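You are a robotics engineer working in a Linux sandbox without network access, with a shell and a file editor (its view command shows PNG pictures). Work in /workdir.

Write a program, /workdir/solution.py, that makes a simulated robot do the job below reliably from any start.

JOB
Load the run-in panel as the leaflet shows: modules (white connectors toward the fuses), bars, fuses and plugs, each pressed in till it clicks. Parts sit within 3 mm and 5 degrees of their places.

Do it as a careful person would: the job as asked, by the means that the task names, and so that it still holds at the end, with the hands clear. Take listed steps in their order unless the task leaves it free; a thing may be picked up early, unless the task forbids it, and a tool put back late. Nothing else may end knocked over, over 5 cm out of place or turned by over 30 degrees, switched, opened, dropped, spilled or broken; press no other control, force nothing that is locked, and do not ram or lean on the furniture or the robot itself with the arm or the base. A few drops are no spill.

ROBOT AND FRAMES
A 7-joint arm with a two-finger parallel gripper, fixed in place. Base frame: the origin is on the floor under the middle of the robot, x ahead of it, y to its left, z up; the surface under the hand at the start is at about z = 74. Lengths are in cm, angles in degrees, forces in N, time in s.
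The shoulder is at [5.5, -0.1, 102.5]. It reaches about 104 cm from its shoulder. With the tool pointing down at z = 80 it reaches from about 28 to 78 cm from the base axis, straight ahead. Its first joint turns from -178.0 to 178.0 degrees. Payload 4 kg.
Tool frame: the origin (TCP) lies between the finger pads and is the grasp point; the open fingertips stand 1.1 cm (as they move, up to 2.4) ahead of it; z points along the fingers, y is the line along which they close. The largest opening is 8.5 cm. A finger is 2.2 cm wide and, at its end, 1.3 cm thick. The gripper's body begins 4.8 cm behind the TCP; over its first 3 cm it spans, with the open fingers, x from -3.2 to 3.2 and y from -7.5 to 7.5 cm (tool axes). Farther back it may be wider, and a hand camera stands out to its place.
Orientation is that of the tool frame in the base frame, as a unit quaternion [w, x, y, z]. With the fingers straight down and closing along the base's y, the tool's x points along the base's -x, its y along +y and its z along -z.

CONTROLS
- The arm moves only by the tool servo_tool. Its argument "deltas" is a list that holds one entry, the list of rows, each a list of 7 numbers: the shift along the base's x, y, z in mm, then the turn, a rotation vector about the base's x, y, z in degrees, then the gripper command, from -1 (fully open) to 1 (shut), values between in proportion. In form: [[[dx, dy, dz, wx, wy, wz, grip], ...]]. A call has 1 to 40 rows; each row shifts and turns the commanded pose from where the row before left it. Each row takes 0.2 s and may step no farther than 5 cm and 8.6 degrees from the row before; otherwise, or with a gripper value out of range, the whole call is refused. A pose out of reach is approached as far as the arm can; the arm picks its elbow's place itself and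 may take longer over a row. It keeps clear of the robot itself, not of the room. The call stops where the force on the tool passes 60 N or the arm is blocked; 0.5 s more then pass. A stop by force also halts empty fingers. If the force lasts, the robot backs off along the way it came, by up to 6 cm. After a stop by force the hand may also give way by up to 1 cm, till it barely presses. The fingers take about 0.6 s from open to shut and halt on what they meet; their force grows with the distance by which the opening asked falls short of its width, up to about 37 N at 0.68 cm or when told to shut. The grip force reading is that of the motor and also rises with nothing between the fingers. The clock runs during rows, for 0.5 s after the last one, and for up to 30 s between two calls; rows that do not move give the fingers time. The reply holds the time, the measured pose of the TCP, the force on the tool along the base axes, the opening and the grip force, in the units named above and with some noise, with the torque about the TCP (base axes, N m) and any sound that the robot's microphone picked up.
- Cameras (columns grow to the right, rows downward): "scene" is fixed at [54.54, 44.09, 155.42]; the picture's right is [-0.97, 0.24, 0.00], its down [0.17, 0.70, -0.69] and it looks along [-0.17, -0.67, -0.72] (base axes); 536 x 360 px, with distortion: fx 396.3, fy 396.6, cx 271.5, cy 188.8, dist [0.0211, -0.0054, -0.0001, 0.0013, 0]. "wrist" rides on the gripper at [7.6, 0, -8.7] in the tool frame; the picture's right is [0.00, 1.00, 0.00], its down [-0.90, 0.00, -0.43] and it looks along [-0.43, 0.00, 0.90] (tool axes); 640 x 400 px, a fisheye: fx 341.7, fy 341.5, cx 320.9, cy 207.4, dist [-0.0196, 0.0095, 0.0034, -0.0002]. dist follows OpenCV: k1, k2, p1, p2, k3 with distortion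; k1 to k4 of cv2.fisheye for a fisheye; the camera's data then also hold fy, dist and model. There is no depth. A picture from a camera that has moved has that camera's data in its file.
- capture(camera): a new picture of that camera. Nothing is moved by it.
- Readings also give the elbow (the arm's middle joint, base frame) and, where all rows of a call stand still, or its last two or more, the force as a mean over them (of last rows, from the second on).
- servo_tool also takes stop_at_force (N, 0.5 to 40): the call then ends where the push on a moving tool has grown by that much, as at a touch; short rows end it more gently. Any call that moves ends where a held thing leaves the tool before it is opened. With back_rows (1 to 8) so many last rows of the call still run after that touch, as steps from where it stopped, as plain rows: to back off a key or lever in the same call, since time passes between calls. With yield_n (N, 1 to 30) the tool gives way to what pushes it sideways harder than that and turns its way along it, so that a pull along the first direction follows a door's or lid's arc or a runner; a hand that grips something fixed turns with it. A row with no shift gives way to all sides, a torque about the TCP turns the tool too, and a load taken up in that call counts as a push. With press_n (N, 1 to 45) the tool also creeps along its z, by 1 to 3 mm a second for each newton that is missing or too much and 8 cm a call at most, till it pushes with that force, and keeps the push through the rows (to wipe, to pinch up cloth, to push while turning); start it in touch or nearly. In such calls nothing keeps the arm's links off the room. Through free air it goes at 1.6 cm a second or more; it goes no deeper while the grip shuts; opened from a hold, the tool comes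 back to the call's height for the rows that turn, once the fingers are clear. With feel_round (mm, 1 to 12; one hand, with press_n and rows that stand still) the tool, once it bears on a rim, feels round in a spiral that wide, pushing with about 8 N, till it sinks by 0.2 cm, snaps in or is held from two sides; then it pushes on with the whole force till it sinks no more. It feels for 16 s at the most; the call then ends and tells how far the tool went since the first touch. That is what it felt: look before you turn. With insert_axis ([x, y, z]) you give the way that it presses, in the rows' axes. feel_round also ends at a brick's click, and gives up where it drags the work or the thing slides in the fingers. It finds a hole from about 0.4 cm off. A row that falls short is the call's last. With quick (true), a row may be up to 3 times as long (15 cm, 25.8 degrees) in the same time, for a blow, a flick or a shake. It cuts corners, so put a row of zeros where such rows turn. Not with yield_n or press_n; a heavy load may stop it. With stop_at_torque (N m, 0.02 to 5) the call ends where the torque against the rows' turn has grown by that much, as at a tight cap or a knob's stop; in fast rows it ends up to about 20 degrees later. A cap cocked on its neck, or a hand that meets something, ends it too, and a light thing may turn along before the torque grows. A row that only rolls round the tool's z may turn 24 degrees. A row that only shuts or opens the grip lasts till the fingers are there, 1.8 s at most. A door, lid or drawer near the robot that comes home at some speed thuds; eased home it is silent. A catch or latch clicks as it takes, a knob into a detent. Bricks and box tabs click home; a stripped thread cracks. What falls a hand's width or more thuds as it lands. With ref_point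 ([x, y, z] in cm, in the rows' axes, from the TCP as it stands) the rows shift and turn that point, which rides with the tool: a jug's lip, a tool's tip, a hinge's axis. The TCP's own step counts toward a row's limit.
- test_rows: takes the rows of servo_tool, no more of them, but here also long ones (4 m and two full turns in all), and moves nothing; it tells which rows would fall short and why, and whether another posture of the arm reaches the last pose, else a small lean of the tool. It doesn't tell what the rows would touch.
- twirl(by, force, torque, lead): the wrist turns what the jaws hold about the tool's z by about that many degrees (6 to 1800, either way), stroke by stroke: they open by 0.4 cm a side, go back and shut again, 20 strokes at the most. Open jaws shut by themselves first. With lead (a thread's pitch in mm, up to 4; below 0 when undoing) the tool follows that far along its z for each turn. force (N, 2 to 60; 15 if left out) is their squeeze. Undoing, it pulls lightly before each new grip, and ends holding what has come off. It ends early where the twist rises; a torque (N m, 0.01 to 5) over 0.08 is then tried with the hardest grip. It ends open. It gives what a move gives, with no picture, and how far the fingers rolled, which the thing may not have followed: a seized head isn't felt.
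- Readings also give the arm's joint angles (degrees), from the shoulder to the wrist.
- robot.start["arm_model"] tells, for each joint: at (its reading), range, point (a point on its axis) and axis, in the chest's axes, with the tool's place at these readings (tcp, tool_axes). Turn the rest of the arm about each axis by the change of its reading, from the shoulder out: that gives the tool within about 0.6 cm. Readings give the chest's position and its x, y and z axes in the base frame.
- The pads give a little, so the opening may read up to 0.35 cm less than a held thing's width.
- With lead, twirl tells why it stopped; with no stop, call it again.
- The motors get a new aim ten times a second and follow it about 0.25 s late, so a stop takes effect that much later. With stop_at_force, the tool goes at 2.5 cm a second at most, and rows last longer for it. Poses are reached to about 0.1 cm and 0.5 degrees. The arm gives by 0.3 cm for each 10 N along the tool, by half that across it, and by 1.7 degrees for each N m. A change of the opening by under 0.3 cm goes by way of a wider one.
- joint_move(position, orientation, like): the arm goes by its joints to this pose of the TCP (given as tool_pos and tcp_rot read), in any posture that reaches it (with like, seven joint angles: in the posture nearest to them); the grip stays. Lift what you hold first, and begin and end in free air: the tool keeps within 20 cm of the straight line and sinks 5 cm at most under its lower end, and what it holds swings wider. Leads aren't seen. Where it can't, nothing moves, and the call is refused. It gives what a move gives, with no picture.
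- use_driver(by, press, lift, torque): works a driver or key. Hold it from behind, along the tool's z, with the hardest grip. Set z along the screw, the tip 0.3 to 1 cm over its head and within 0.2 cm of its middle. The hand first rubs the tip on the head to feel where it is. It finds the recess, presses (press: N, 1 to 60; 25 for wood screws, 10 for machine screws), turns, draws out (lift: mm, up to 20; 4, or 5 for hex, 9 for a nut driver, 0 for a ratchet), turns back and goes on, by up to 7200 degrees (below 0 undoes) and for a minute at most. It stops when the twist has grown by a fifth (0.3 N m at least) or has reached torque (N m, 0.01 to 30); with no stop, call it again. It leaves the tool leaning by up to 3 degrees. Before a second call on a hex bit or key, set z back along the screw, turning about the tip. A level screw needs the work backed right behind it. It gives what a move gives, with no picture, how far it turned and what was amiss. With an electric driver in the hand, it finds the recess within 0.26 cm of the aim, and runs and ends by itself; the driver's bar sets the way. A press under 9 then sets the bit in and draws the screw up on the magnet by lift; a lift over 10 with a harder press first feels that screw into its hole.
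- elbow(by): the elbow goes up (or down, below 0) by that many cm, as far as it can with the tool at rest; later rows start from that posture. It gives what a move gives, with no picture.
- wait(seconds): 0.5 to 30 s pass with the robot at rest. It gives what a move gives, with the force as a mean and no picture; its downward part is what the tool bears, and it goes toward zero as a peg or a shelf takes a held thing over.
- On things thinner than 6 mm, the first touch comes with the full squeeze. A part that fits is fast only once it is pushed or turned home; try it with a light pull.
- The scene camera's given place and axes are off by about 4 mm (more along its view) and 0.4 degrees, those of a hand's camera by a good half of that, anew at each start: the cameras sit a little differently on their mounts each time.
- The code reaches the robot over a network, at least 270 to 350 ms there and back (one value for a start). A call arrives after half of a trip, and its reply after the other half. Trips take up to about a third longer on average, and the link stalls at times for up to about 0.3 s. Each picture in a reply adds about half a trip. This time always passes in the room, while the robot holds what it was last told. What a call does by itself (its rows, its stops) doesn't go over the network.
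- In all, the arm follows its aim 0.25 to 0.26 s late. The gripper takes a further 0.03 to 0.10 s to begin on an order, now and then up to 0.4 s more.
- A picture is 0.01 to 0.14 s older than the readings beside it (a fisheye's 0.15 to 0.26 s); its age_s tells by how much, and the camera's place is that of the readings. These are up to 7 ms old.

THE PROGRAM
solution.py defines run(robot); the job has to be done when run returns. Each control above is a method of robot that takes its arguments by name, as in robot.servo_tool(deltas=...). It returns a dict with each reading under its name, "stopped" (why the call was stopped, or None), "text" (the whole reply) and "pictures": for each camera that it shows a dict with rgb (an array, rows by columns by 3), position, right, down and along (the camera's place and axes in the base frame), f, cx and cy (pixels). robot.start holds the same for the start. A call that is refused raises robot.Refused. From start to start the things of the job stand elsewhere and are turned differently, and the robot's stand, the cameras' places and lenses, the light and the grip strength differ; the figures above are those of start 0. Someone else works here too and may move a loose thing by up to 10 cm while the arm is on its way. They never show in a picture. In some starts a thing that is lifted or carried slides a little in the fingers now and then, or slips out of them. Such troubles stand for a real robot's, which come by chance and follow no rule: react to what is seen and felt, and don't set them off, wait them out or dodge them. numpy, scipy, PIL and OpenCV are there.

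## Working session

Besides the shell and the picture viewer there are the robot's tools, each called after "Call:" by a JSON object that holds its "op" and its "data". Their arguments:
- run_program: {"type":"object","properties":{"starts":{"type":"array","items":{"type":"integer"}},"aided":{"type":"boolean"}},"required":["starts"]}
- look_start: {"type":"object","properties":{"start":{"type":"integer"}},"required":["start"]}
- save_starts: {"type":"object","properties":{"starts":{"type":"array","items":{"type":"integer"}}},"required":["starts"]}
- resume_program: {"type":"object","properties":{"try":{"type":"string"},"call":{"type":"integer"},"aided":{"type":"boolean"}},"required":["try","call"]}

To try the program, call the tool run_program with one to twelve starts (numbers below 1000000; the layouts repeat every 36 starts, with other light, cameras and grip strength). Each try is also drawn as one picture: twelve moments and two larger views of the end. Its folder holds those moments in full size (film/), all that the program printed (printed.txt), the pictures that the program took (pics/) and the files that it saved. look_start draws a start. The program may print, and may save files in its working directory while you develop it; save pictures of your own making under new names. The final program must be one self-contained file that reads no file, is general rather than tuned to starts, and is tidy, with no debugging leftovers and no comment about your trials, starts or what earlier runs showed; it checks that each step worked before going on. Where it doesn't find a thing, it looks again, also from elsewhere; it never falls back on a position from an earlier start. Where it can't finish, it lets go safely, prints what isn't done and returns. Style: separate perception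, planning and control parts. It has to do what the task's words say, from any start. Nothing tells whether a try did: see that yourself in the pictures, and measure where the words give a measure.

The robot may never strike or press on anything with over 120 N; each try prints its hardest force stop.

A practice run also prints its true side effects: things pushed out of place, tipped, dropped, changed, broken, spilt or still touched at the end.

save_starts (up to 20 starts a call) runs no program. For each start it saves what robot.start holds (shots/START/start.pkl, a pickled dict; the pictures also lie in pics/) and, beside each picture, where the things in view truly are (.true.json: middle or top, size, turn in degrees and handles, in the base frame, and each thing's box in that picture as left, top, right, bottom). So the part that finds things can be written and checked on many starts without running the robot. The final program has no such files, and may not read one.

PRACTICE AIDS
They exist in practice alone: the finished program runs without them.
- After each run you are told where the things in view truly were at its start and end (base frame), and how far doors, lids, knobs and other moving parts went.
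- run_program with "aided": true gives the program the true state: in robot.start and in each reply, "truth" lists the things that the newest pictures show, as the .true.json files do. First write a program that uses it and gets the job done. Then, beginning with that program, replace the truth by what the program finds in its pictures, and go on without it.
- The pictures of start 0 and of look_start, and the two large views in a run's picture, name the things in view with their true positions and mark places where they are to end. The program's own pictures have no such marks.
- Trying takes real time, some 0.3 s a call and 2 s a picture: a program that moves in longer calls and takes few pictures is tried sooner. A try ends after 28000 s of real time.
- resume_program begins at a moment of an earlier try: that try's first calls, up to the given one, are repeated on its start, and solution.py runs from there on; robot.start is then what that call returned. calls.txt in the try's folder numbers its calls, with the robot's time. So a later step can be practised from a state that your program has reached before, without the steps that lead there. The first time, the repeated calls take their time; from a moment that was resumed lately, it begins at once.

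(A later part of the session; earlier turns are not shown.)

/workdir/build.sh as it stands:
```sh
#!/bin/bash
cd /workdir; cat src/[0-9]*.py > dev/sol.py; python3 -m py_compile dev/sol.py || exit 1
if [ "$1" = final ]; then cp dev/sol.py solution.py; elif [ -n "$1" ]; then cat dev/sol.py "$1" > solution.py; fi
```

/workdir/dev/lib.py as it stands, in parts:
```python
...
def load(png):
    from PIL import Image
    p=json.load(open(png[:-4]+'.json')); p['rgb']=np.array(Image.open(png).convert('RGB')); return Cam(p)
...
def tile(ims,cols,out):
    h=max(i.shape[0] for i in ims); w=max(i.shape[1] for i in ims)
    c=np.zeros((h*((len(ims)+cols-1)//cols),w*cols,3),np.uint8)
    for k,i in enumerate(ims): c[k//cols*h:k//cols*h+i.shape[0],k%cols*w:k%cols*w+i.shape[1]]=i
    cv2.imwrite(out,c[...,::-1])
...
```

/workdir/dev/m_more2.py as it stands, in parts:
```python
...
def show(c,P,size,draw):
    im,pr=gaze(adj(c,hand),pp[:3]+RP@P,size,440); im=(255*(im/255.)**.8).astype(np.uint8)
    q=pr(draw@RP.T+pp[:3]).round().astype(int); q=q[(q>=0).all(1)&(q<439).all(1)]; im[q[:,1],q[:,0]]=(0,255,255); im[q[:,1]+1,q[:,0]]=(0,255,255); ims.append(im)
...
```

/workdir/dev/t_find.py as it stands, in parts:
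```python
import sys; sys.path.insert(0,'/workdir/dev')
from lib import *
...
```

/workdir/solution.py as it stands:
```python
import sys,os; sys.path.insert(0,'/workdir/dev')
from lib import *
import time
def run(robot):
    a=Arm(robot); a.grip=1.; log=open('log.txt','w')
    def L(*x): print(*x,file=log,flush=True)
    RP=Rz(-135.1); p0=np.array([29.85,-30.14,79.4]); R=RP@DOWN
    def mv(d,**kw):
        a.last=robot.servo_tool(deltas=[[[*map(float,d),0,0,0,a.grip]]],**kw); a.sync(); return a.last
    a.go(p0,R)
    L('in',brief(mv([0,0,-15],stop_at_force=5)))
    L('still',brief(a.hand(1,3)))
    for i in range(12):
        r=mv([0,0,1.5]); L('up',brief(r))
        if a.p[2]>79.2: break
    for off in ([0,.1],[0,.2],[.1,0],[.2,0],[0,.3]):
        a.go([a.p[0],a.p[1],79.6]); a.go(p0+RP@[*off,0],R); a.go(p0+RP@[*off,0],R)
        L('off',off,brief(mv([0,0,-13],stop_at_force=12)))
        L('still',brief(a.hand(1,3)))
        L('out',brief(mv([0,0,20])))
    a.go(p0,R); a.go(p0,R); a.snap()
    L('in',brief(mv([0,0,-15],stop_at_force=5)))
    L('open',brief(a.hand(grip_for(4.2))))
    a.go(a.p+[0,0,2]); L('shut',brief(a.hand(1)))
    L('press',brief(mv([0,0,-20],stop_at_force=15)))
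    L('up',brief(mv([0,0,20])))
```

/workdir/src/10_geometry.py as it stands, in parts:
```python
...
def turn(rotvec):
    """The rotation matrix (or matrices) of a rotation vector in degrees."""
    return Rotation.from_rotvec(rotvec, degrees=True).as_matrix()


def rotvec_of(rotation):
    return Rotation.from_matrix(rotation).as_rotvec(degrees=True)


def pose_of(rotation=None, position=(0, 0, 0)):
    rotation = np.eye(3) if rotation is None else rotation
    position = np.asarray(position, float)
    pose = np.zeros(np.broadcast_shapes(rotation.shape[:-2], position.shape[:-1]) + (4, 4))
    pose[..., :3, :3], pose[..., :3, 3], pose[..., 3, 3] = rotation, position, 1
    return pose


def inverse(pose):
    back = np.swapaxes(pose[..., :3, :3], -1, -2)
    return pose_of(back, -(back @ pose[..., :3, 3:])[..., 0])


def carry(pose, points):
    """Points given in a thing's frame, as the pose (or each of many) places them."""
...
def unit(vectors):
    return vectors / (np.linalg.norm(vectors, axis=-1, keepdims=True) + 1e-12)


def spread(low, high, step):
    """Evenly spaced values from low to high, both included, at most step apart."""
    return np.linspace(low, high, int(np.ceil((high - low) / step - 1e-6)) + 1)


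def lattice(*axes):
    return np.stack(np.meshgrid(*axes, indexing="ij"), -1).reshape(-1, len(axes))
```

View /workdir/v/a.png

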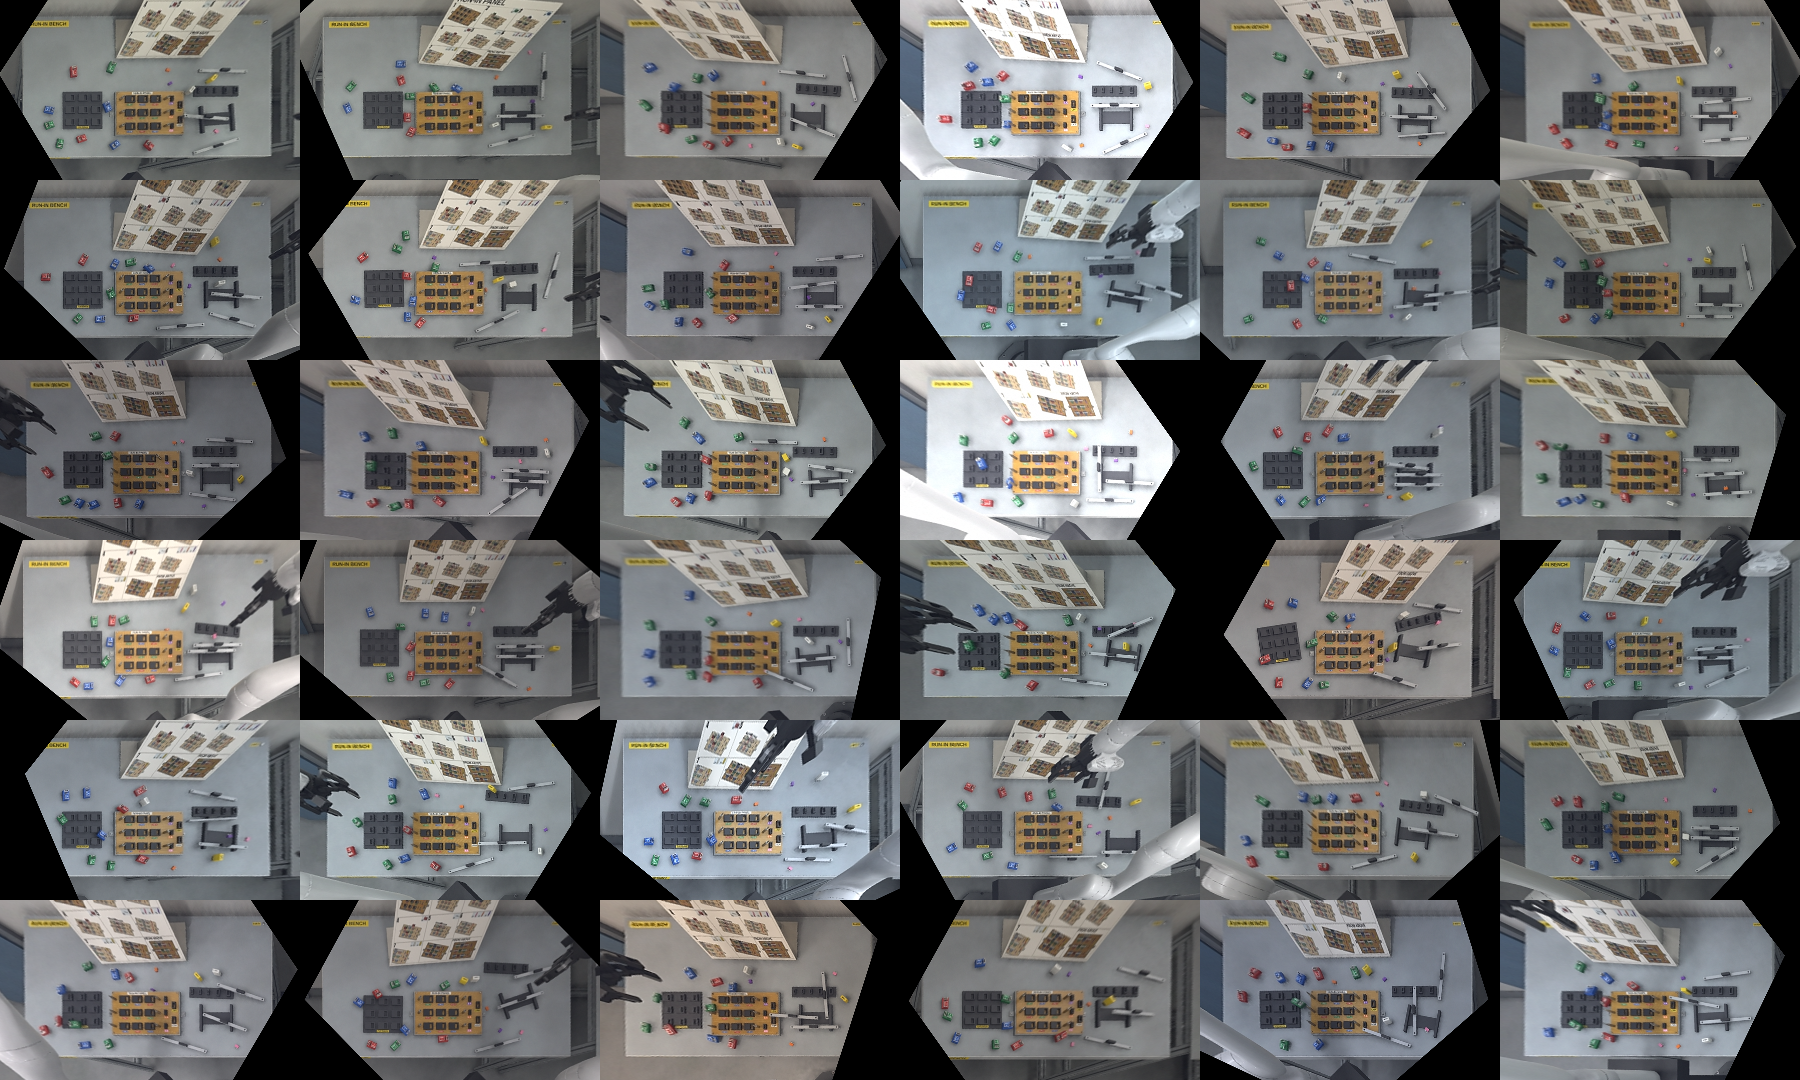

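```bash
cd /workdir
cat > src/20_models.py <<'EOF'
# =============================================================================
# Models of the things, as painted boxes
# =============================================================================

class Shape:
    """A rigid thing made of boxes (paint, x0, x1, y0, y1, z0, z1) in its own frame.

    Its edges are sampled every `step` cm for fitting to pictures.  `solids` are
    further boxes that take up room but make no edge worth looking for.
    """

    def __init__(self, boxes, step, solids=()):
        self.paints = [box[0] for box in boxes]
        self.boxes = self._corners([box[1:] for box in boxes])
        self.solids = self._corners([box[1:] for box in boxes] + list(solids))
        self.low, self.high = self.solids[:, 0].min(0), self.solids[:, 1].max(0)
        self.centre = (self.low + self.high) / 2
        self.radius = np.linalg.norm(self.high - self.low) / 2
        self.corners = np.vstack([lattice(*box.T) for box in self.solids])
        self.edge_points, self.edge_tangents = self._sample_edges(step)

    @staticmethod
    def _corners(spans):
        return np.array(spans, float).reshape(-1, 3, 2).transpose(0, 2, 1)

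    def _sample_edges(self, step):
        points, tangents = [], []
        for box, axis in itertools.product(self.boxes, range(3)):
            low, high = box[:, axis]
            if high - low < 0.3:
                continue
            count = max(1, round((high - low) / step))
            axes = list(box.T)
            axes[axis] = low + 0.08 + (high - low - 0.16) * (np.arange(count) + 0.5) / count
            points.append(lattice(*axes))
            tangents.append(np.tile(np.eye(3)[axis], (4 * count, 1)))
        return np.vstack(points), np.vstack(tangents)

    def surface(self, step):
        """Points on the faces of all its boxes."""
        clouds = []
        for box in self.solids:
            cloud = lattice(*(spread(low, high, step) for low, high in box.T))
            clouds.append(cloud[np.isclose(cloud[:, None], box).any((1, 2))])
        return np.vstack(clouds)

    def depth(self, points):
        """How deep points lie inside the thing; below zero outside it."""
        inside = np.minimum(points[..., None, :] - self.solids[:, 0],
                            self.solids[:, 1] - points[..., None, :])
        return inside.min(-1).max(-1)


def block(paint, x, y, half_x, half_y, z0, z1):
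    return (paint, x - half_x, x + half_x, y - half_y, y + half_y, z0, z1)


def decal(paint, x, y, half_x, half_y, z):
    return block(paint, x, y, half_x, half_y, z, z + 0.004)


def module_shape(colour):
    """Its +x end carries the white connector, and under that the tongue."""
    return Shape([block(colour, 0, 0, 2.3, 1.6, 0, 0.87),
                  block("pale", -0.8, 0, 1.12, 1.02, 0.87, 1.3),
                  decal(colour, -0.8, 0, 1.02, 0.92, 1.3),
                  block("pale", 1.72, 0, 0.37, 1.0, 0.87, 1.35),
                  decal("hollow", 1.72, 0, 0.28, 0.91, 1.35),
                  block("hollow", 0.86, 0.14, 0.27, 0.37, 0.87, 0.95),
                  block("dark", 1.2, 0, 0.45, 1.05, -0.48, 0)], 0.3)


def fuse_shape(colour):
    return Shape([block(colour, 0, 0, 0.25, 0.94, 0, 1.23),
                  block("metal", 0, 0.47, 0.05, 0.23, -0.64, 0),
                  block("metal", 0, -0.47, 0.05, 0.23, -0.64, 0)], 0.14)


def plug_shape(colour):
    return Shape([block(colour, 0, 0, 0.77, 1.57, 0.03, 2.37),
                  block("dark", 0, 0, 0.38, 0.98, -0.6, 0.03)], 0.25)


def bar_shape(_):
    return Shape([block("metal", 0, 0, 11.7, 0.69, 0, 0.8),
                  block("dark", 0, 0, 2.0, 0.59, 0.8, 1.97),
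                  decal("hole", 10.8, 0, 0.27, 0.27, 0.8),
                  decal("hole", -10.8, 0, 0.27, 0.27, 0.8)], 0.45)


class Kind:
    """What the parts of one sort have in common.

    hold: the box of the shape that the fingers take it by.
    jaws: the axes along which the fingers may close on that box.
    press: the point on top where it is pressed home.
    entry: how far above its seat it first meets the panel.
    rests: the directions of its frame that can point up as it lies on the bench.
    """

    def __init__(self, name, shape, hold, jaws, press, entry, rests, symmetric=True):
        self.name, self.shape, self.hold, self.jaws = name, shape, hold, jaws
        self.press, self.entry, self.symmetric = np.array(press, float), entry, symmetric
        self.rests = unit(np.array(rests, float))


MODULE = Kind("module", module_shape, 0, (1, 0), (1.2, 0, 1.35), 0.5,
              [(0.145, 0, 1), (0, 0, -1), Y, -Y, X, -X], symmetric=False)
BAR = Kind("bar", bar_shape, 1, (1, 0), (0, 0, 1.97), 1.25, [Z, Y, (0, 1, -0.1)])
FUSE = Kind("fuse", fuse_shape, 0, (1, 0), (0, 0, 1.23), 0.65, [X, Y, Z, -Z])
PLUG = Kind("plug", plug_shape, 0, (1, 0), (0, 0, 2.37), 0.6, [Z, X, Y, -Z])

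# The leaflet's steps, in their order: the kind of part, and its colours.
STEPS = [(MODULE, ["green"] * 3), (MODULE, ["blue"] * 3), (MODULE, ["red"] * 3),
         (BAR, ["metal"] * 3), (FUSE, ["pink", "orange", "purple"]), (PLUG, ["white", "yellow"])]

# The panel's frame lies on the board under the middle module, x toward the fuses.
BOARD_HEIGHT = 1.42
ROWS = (-6.6, 0, 6.6)
POST_X, POST_SHOULDER = 10.8, 2.0
# Per socket: kind, middle, half size and height; then the middle and half size of its label.
SOCKETS = ([(MODULE, (x, y, 2.4, 1.7, 0.55), (x, y - 2.63, 1.39, 0.3))
            for y in ROWS for x in (-6.2, 0, 6.2)]
           + [(FUSE, (14.1, y, 0.6, 1.3, 0.76), (14.1, y - 2.18, 1.0, 0.53)) for y in ROWS]
           + [(PLUG, (18.1, y, 0.9, 1.7, 0.66), (18.1, y - 2.39, 1.42, 0.45)) for y in (-3.6, 3.6)])
PANEL = Shape(
    [block("tan", 3.8, 0, 16.37, 10.37, -0.16, 0), decal("label", 0, 9.6, 5.0, 0.62, 0)]
    + [block("dark", *body[:4], 0, body[4]) for _, body, _ in SOCKETS]
    + [decal("label", *label, 0) for _, _, label in SOCKETS], 1.0,
    solids=[(-13.1, 20.7, -10.9, 10.9, -BOARD_HEIGHT, -0.1), (-15.3, 22.9, -1.2, 1.2, -BOARD_HEIGHT, -1.0),
            (-14.7, 22.3, -0.5, 0.5, -1.0, -0.6)]
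    + [block("", x, y, 0.35, 0.35, 0, 0.25)[1:] for x in (-11.9, 19.5) for y in (-9.7, 9.7)]
    + [block("", x, y, half, half, 0, top)[1:] for x in (-POST_X, POST_X) for y in ROWS
       for half, top in ((0.6, POST_SHOULDER), (0.3, 3.2))])

# The bench top and the wall behind it, in the panel's frame.
BENCH_X, BENCH_Y = (-58.0, 65.0), (-21.5, 48.0)

RACKS = {
    "module tray": Shape([block("dark", 0, 0, 9.65, 9.05, 0, 0.72)]
                         + [block("dark", x, y, 2.4, 1.7, 0.72, 1.27)
                            for x in (-6.4, 0, 6.4) for y in (-6, 0, 6)], 1.0),
    "fuse holder": Shape([block("dark", 0, 0, 11, 2.6, 0, 0.58)]
                         + [block("dark", x, 0, 0.6, 1.3, 0.58, 1.38) for x in (-9.2, -5.2, -1.2)]
                         + [block("dark", x, 0, 0.9, 1.7, 0.58, 1.33) for x in (3.65, 8.85)], 0.8),
    "bar rack": Shape([block("dark", 0, 0, 6.9, 3, 0, 0.4)]
                      + [block("dark", x, 0, 0.6, 6.6, 0, 1.2) for x in (-7.5, 7.5)], 0.8),
}

# The leaflet's frame lies at the middle of its lower edge, y up the sheet.
LEAFLET_LEAN = 57.0
LEAFLET = Shape([block("pale", 0, 15, 21, 15, -0.3, 0)], 2.0)

# ---- The hand, in the tool's frame ----

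CAMERA_AT = np.array([7.6, 0, -8.7])
FULL_GAP = 8.5
PAD_HALF_WIDTH = 1.1
DOWN = np.diag([-1.0, 1.0, -1.0])


def fingertip(gap):
    """How far the fingertips stand ahead of the TCP; they swing forward as they shut."""
    return np.sqrt(5.7 ** 2 - (gap / 2 - 0.5) ** 2) - 3.2


def finger_boxes(gap):
    """Both fingers, as boxes that widen from the pads back to the knuckles."""
    inner, tip = gap / 2, fingertip(gap)
    boxes = []
    for half_x, y0, y1, z0, z1 in ((PAD_HALF_WIDTH, inner, inner + 1.3, tip - 3.8, tip),
                                   (0.8, inner + 1.0, inner + 1.75, tip - 3.8, tip - 1.5),
                                   (2.0, inner + 0.3, inner + 2.3, -4.8, tip - 3.8),
                                   (1.4, inner + 1.0, inner + 3.4, -4.8, tip - 4.6)):
        boxes += [("dark", -half_x, half_x, y0, y1, z0, z1), ("dark", -half_x, half_x, -y1, -y0, z0, z1)]
    return boxes


PALM_BOXES = [block("dark", 0, 0, 3.2, 3.8, -7.8, -4.8), block("dark", 0, 0, 2.0, 7.5, -10.5, -4.8)]
WRIST_BOXES = [block("dark", 0, 0, 4.3, 4.3, -14, -7.8), block("dark", -5.0, 0, 1.5, 2.0, -14, -8),
               block("dark", 8.0, 0, 2.2, 1.8, -13, -7.8), block("pale", 5.5, 0, 3.0, 4.8, -19, -13.5),
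               block("pale", 0, 0, 4.8, 4.8, -25, -14), block("pale", 0, 0, 6.0, 6.0, -36, -25)]


EOF
cat > src/30_view.py <<'EOF'
# =============================================================================
# Perception: pictures
# =============================================================================

# Per paint: hue, how far the hue may stray, and the least saturation.
HUES = {"red": (357, 15, 0.35), "green": (148, 35, 0.3), "blue": (218, 22, 0.35),
        "pink": (337, 16, 0.17), "orange": (19, 10, 0.42), "purple": (274, 24, 0.27),
        "yellow": (51, 10, 0.42), "tan": (36, 11, 0.33)}


def ramp(values, low, high):
    return np.clip((values - low) / (high - low), 0, 1)


def lookup(image, pixels, interpolation=cv2.INTER_LINEAR):
    """The image's values at an array of (column, row) places; zero outside it."""
    count = pixels.size // 2
    width = max(1, min(count, 4096))
    rows = -(-max(count, 1) // width)
    places = np.zeros((rows * width, 2), np.float32)
    places[:count] = pixels.reshape(-1, 2)
    values = cv2.remap(image, places.reshape(rows, width, 2), None, interpolation)
    return values.reshape((-1,) + image.shape[2:])[:count].reshape(pixels.shape[:-1] + image.shape[2:])


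def cast(boxes, origin, rays):
    """Per ray: the distance to the first box that it meets, that box and the axis of the face."""
    slope = 1 / np.where(np.abs(rays) < 1e-9, 1e-9, rays)[..., None, :]
    origin = origin[..., None, :]
    a, b = (boxes[:, 0] - origin) * slope, (boxes[:, 1] - origin) * slope
    enter, leave = np.minimum(a, b), np.maximum(a, b)
    near = np.maximum(np.maximum(enter[..., 0], enter[..., 1]), enter[..., 2])
    far = np.minimum(np.minimum(leave[..., 0], leave[..., 1]), leave[..., 2])
    near[(near > far) | (near < 0)] = np.inf
    box = near.argmin(-1)
    distance = np.take_along_axis(near, box[..., None], -1)[..., 0]
    face = np.take_along_axis(enter, box[..., None, None], -2)[..., 0, :].argmax(-1)
    return distance, np.where(np.isfinite(distance), box, -1), face


class Lens:
    """Maps between a camera's own frame and its pixels."""

    def __init__(self, picture):
        self.focal = np.array([picture["f"], picture.get("fy", picture["f"])])
        self.middle = np.array([picture["cx"], picture["cy"]])
        self.dist = np.array(picture.get("dist", np.zeros(5)), float)
        self.fisheye = picture.get("model") == "fisheye"
        self.size = np.array(picture["rgb"].shape[1::-1])

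    def project(self, points):
        flat, depth = points[..., :2], points[..., 2:]
        if self.fisheye:
            radius = np.linalg.norm(flat, axis=-1, keepdims=True) + 1e-9
            angle = np.minimum(np.arctan2(radius, depth), 1.5)
            plane = flat / radius * angle * np.polyval([*self.dist[::-1], 1], angle ** 2)
        else:
            plane = np.clip(flat / np.maximum(depth, 1e-3), -1.5, 1.5)
            k1, k2, p1, p2, k3 = self.dist
            r2 = (plane ** 2).sum(-1, keepdims=True)
            plane = (plane * (np.polyval([k3, k2, k1, 1], r2) + 2 * (plane @ [p2, p1])[..., None])
                     + r2 * [p2, p1])
        return plane * self.focal + self.middle

    def rays(self, pixels):
        matrix = np.array([[self.focal[0], 0, self.middle[0]], [0, self.focal[1], self.middle[1]], Z])
        undistort = cv2.fisheye.undistortPoints if self.fisheye else cv2.undistortPoints
        plane = undistort(np.array(pixels, float).reshape(-1, 1, 2), matrix, self.dist)[:, 0]
        return unit(np.c_[plane, np.ones(len(plane))]).reshape(np.shape(pixels)[:-1] + (3,))


class View:
    """One picture and the place of its camera.

    A view of the hand's camera also has the tool's pose and the fingers' gap.
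    `mount` is the correction that calibration has found for the camera's given place.
    """

    def __init__(self, picture, tool=None, gap=FULL_GAP, mount=None):
        axes = np.array([picture[name] for name in ("right", "down", "along")], float).T
        self.given = pose_of(Rotation.from_matrix(axes).as_matrix(), picture["position"])
        self.lens, self.tool, self.gap = Lens(picture), tool, gap
        self.rgb = np.ascontiguousarray(picture["rgb"][..., :3])
        self.remount(np.eye(4) if mount is None else mount)
        self.balance, self.level = self._grey()

    def remount(self, mount):
        self.pose = self.given @ mount
        self.eye = self.pose[:3, 3]
        self.maps = {}

    def project(self, points):
        return self.lens.project((points - self.eye) @ self.pose[:3, :3])

    def rays(self, pixels):
        return self.lens.rays(pixels) @ self.pose[:3, :3].T

    def on_plane(self, pixels, height):
        rays = self.rays(pixels)
        return self.eye + rays * (height - self.eye[2]) / np.minimum(rays[..., 2:], -1e-3)

    def scale_at(self, point):
        """Pixels per cm there."""
        return self.lens.focal[0] / np.linalg.norm(point - self.eye)

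    def shows(self, points):
        return lookup(self.open(), self.project(points)) > 0.99

    def open(self):
        """One where the picture shows the room, zero on the fingers and at its border."""
        if "open" not in self.maps:
            mask = np.zeros(self.rgb.shape[:2], np.uint8)
            mask[3:-3, 3:-3] = 1
            if self.tool is not None:
                for box in Shape._corners([box[1:] for box in finger_boxes(self.gap) + PALM_BOXES]):
                    cloud = lattice(*(np.linspace(low, high, 4) for low, high in box.T))
                    outline = cv2.convexHull(np.round(self.project(carry(self.tool, cloud))).astype(np.int32))
                    cv2.fillConvexPoly(mask, outline, 0)
                    cv2.polylines(mask, [outline], True, 0, 5)
            self.maps["open"] = mask.astype(np.float32)
        return self.maps["open"]

    def _grey(self):
        """The colour and the brightness of the bench in this picture."""
        pixels = self.rgb[::4, ::4].reshape(-1, 3).astype(float) + 1
        light = pixels.mean(1)
        grey = (np.ptp(pixels, axis=1) < 0.25 * light) & (light > 0.55 * np.percentile(light, 85))
        if grey.mean() < 0.03:
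            return np.ones(3), np.percentile(light, 75)
        return np.median(pixels[grey] / light[grey, None], 0), np.median(light[grey])

    def image(self):
        """White-balanced, with the bench at a brightness of one."""
        if "image" not in self.maps:
            self.maps["image"] = (self.rgb / (self.balance * self.level)).astype(np.float32)
        return self.maps["image"]

    def paint(self, name):
        """How well each pixel's colour goes with a paint, from 0 to 1."""
        if name not in self.maps:
            self.maps[name] = self._paint(name).astype(np.float32)
        return self.maps[name]

    def _paint(self, name):
        if "hsv" not in self.maps:
            self.maps["hsv"] = cv2.split(cv2.cvtColor(cv2.GaussianBlur(self.image(), (0, 0), 0.6), cv2.COLOR_RGB2HSV))
        hue, saturation, value = self.maps["hsv"]
        if name in HUES:
            middle, width, least = HUES[name]
            return (ramp(np.abs((hue - middle + 180) % 360 - 180), 1.4 * width, 0.8 * width)
                    * ramp(saturation, 0.6 * least, 1.2 * least) * ramp(value * saturation, 0.05, 0.12))
        neutral = ramp(saturation, 0.42, 0.22)
        if name == "dark":
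            return ramp(value, 0.72, 0.52) * ramp(value * saturation, 0.22, 0.12)
        if name == "white":
            return neutral * ramp(value, 0.55, 0.75)
        if name == "pale":
            return ramp(saturation, 0.6, 0.3) * ramp(value, 0.4, 0.65)
        if name == "metal":
            return neutral * ramp(value, 0.3, 0.5)
        if name in ("hollow", "hole"):
            return ramp(value, 1.1, 0.75)
        return np.ones_like(value)

    def forget(self):
        """Frees the memory of what can be worked out again."""
        self.maps = {}


EOF
cat > src/40_fit.py <<'EOF'
# =============================================================================
# Perception: fitting the edges of a shape to pictures
# =============================================================================

# Paints that stand out from whatever lies behind them.
DISTINCT = set(HUES) | {"dark"}


class Edges:
    """The edges that a shape shows to one view at a pose, and the paints on both their sides."""

    def __init__(self, shape, pose, view, hidden=None):
        self.view = view
        camera = inverse(pose) @ view.pose
        eye, axes = camera[:3, 3], camera[:3, :3]
        points, tangents = shape.edge_points, shape.edge_tangents
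        pixels = view.lens.project((points - eye) @ axes)
        along = view.lens.project((points + 0.01 * tangents - eye) @ axes) - pixels
        distance = np.linalg.norm(points - eye, axis=1)
        keep = np.nonzero((lookup(view.open(), pixels) > 0.99)
                          & (np.linalg.norm(along, axis=1) * distance > 0.003 * view.lens.focal[0]))[0]
        rays = (points[keep] - eye) / distance[keep, None]
        seen = cast(shape.boxes, eye, rays)[0] > distance[keep] - 0.02
        if hidden is not None:
            seen &= ~hidden(view, carry(pose, points[keep]))
        keep, rays = keep[seen], rays[seen]
        normals = unit(along[keep])[:, ::-1] * [1, -1]
        across = unit(np.cross(rays, tangents[keep]))
        moved = view.lens.project((points[keep] + 0.01 * across - eye) @ axes) - pixels[keep]
        across *= np.sign((moved * normals).sum(1))[:, None] * 0.6 / view.lens.focal[0]
        (_, box_a, face_a), (_, box_b, face_b) = (cast(shape.boxes, eye, rays + side * across) for side in (-1, 1))
        names = np.array(shape.paints + [""])
        real = (names[box_a] != names[box_b]) | (face_a != face_b) & (box_a >= 0)
        self.points, self.tangents = points[keep][real], tangents[keep][real]
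        self.sides = names[box_a][real], names[box_b][real]
        # An edge between two faces of one paint may be too faint to see.
        self.worth = np.where(self.sides[0] == self.sides[1], 0.35, 1.0)

    def measure(self, pose, reach):
        """Looks across each edge, `reach` pixels each way, for the step that suits it best."""
        view = self.view
        pixels = view.project(carry(pose, self.points))
        along = unit(view.project(carry(pose, self.points + 0.01 * self.tangents)) - pixels)
        self.normals = along[:, ::-1] * [1, -1]
        offsets = np.arange(-np.ceil(reach) - 2, np.ceil(reach) + 2.01, 0.5)
        line = pixels[:, None] + offsets[:, None] * self.normals[:, None]
        profile = sum(lookup(view.image(), line + side * along[:, None], cv2.INTER_CUBIC) for side in (-1, 0, 1)) / 3
        slope = np.linalg.norm(profile[:, 4:] - profile[:, :-4], axis=2) / 2
        before, step, after = slope[:, :-2], slope[:, 1:-1], slope[:, 2:]
        place = offsets[3:-3] + 0.25 * np.clip((before - after) / (before - 2 * step + after - 1e-9), -1, 1)
        merit = ((step >= before) & (step > after)) * step / (step + 0.04)
        merit = merit * self._suits(line[:, :-6], 0) * self._suits(line[:, 6:], 1)
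        merit = merit * lookup(view.open(), line[:, 3:-3]) * np.exp(-2 * (place / reach) ** 2)
        best = np.arange(len(pixels)), merit.argmax(1)
        self.found = pixels + place[best][:, None] * self.normals
        self.merit = merit[best]
        return self

    def _suits(self, pixels, side):
        """How well the colours on one side of the edges go with what should be there."""
        own, other = self.sides[side], self.sides[1 - side]
        suits = np.ones(pixels.shape[:2], np.float32)
        for name in set(own) - {""}:
            suits[own == name] = 0.1 + 0.9 * lookup(self.view.paint(name), pixels[own == name])
        for name in set(other) & DISTINCT:
            rows = (other == name) & (own == "")
            suits[rows] = 1 - 0.8 * lookup(self.view.paint(name), pixels[rows])
        return suits

    def misses(self, pose, camera=None):
        """Pixels from each edge at this pose to where it was found."""
        camera = self.view.pose if camera is None else camera
        pixels = self.view.lens.project(carry(inverse(camera) @ pose, self.points))
        return ((pixels - self.found) * self.normals).sum(1)


def nudged(pose, step, pivot=(0, 0, 0)):
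    """The pose after a small shift and turn (six numbers) in its own frame, about a point of it."""
    rotation = turn(step[3:])
    return pose @ pose_of(rotation, step[:3] + pivot - rotation @ np.asarray(pivot, float))


def solve(misses, merit, start, spreads, scale):
    """Robust least squares: the step that explains the misses and stays within `spreads` of none."""
    step = start
    for _ in range(2):
        now = misses(step)
        slopes = np.stack([(misses(step + 0.01 * e) - now) / 0.01 for e in np.eye(len(step))], 1)
        change = np.zeros(len(step))
        for _ in range(4):
            weight = merit / (1 + ((now + slopes @ change) / scale) ** 2) / (2 * scale) ** 2
            normal = slopes.T @ (slopes * weight[:, None]) + np.diag(spreads ** -2.0)
            change = -np.linalg.solve(normal, slopes.T @ (weight * now) + step / spreads ** 2)
        step = step + change
    return step


def support(shape, pose, views, hidden=None):
    """The share of the shape's edges that the views bear out at this pose, and how many they show."""
    edges = [Edges(shape, pose, view, hidden).measure(pose, 2.0) for view in views]
    shown = sum(e.worth.sum() for e in edges)
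    return sum(e.merit @ e.worth for e in edges) / max(shown, 1e-9), shown


def fit(shape, pose, views, spreads, reach=0.6, hidden=None):
    """The pose near the given one at which the shape's edges lie on those in the views.

    `spreads` tells how far it may be off along and about each of its axes, `reach` how many cm
    an edge may be off at first.
    """
    spreads, step, guess = np.array(spreads, float), np.zeros(6), pose
    scales = [view.scale_at(carry(pose, shape.centre)) for view in views]
    for share in (1, 0.7, 0.45, 0.25, 0.12, 0):
        reaches = [max(2.0, share * reach * scale) for scale in scales]
        edges = [Edges(shape, pose, view, hidden).measure(pose, r) for view, r in zip(views, reaches)]
        weights = np.concatenate([np.full(len(e.points), 2.0 / r) for e, r in zip(edges, reaches)])
        if len(weights) < 8:
            break

        def misses(trial):
            moved = nudged(guess, trial, shape.centre)
            return np.concatenate([e.misses(moved) for e in edges]) * weights

        step = solve(misses, np.concatenate([e.merit * e.worth for e in edges]), step, spreads, 0.5)
        pose = nudged(guess, step, shape.centre)
    return pose


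def calibrate(panel, views):
    """The panel's pose and the hand camera's mount, from views of the panel from different sides."""
    spreads = np.array([2, 2, 1, 0.3, 0.3, 3, 0.4, 0.4, 0.4, 0.5, 0.5, 0.5])
    step = np.zeros(12)
    for reach in (12, 9, 6, 4, 3, 2, 2):
        pose = nudged(panel, step[:6])
        edges = [Edges(PANEL, pose, view).measure(pose, reach) for view in views]

        def misses(trial):
            moved, mount = nudged(panel, trial[:6]), nudged(np.eye(4), trial[6:])
            return np.concatenate([e.misses(moved, e.view.given @ mount) for e in edges])

        step = solve(misses, np.concatenate([e.merit * e.worth for e in edges]), step, spreads, reach / 4)
        for view in views:
            view.remount(nudged(np.eye(4), step[6:]))
    return nudged(panel, step[:6]), nudged(np.eye(4), step[6:])


EOF
./build.sh; cat > dev/dv.py <<'EOF'
import sys,json,glob,pickle,time; sys.path.insert(0,'/workdir/dev')
import numpy as np, cv2
from sol import *
from lib import tile
from PIL import Image
np.set_printoptions(suppress=True,precision=3,linewidth=200)
CAM_AXES=np.array([[0,1,0],[-.9025,0,-.4307],[-.4307,0,.9025]]).T
def lv(png,gap=8.5,mount=None):
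    p=json.load(open(png[:-4]+'.json')); p['rgb']=np.array(Image.open(png).convert('RGB'))
    v=View(p,None,gap,mount)
    if 'wrist' in png: v.tool=v.given@inverse(pose_of(CAM_AXES,[7.57,0,-8.72]))
    return v
def draw(v,items,centre=None,size=8,n=300):
    """items: (shape,pose[,colour])"""
    if centre is None: centre=carry(items[0][1],items[0][0].centre)
    z=unit(centre-v.eye); D=np.linalg.norm(centre-v.eye); x=unit(np.cross(v.pose[:3,1],z)); y=np.cross(z,x)
    g=(np.arange(n)+.5)/n*size-size/2
    im=lookup(v.rgb,v.project(centre+g[None,:,None]*x+g[:,None,None]*y),cv2.INTER_CUBIC).copy()
    for it in items:
        sh,pose=it[:2]; pts=carry(pose,Edges(sh,pose,v).points); d=pts-v.eye; k=D/(d@z)
        q=np.round(np.stack([d@x*k,d@y*k],1)/size*n+n/2-.5).astype(int); q=q[(q>=0).all(1)&(q<n-1).all(1)]
        for a,b in ((0,0),(0,1),(1,0)): im[q[:,1]+a,q[:,0]+b]=it[2] if len(it)>2 else (0,255,255)
    return im
def label(im,t): cv2.putText(im,t,(2,12),0,.42,(255,255,0),1); return im
EOF
cat > dev/t1.py <<'EOF'
from dv import *
views=[lv(f) for f in sorted(glob.glob('runs/005_start0/pics/*wrist.png'))[1:21]]
for sel in ([1,6,11,15],[0,5,10,19],[2,7,9,14]):
    for v in views: v.remount(np.eye(4))
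    t=time.time(); P,M=calibrate(pose_of(turn(Z*-134),[35.6,-34.4,75.42]),[views[i] for i in sel])
    print(P[:3,3],rotvec_of(P[:3,:3]),M[:3,3],rotvec_of(M[:3,:3]),support(PANEL,P,[views[i] for i in sel]),time.time()-t)
ims=[]
for i,g in zip((16,20,25,30),(8.52,4.25,2.13,0.02)):
    v=lv(f'runs/004_start0/pics/{i:03d}_wrist.png',g,M); im=(255*(v.rgb/255)**.6).astype(np.uint8); o=v.open()
    im[cv2.morphologyEx(o,cv2.MORPH_GRADIENT,np.ones((2,2)))>0]=(0,255,255); ims.append(im[200:,40:600])
hand=Shape(finger_boxes(8.5)+PALM_BOXES+WRIST_BOXES,.4)
for s in (1,14,16,26):
    d=pickle.load(open(f'shots/{s}/start.pkl','rb')); v=View(d['pictures']['scene']); T=pose_of(DOWN,d['tool_pos'])
    ims.append(draw(v,[(hand,T)],carry(T,[0,0,-8]),26,280))
tile(ims[:4]+[np.hstack(ims[4:6]),np.hstack(ims[6:])],3,'v/a.png')
EOF
python3 dev/t1.py
```

```text
[ 35.225 -34.129  75.45 ] [   0.112   -0.001 -135.027] [ 0.211  0.095 -0.11 ] [-0.052 -0.09   0.046] (np.float64(0.5525355516382973), np.float64(1947.6999999999998)) 2.0310659408569336
[ 35.226 -34.142  75.432] [   0.09     0.003 -135.085] [ 0.236  0.075 -0.078] [-0.074 -0.154  0.092] (np.float64(0.585620176109663), np.float64(2050.55)) 1.8814141750335693
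[ 35.217 -34.12   75.442] [   0.184   -0.069 -134.994] [ 0.225  0.132 -0.091] [-0.008 -0.093 -0.013] (np.float64(0.5406043287535258), np.float64(1870.8)) 1.8020575046539307
```

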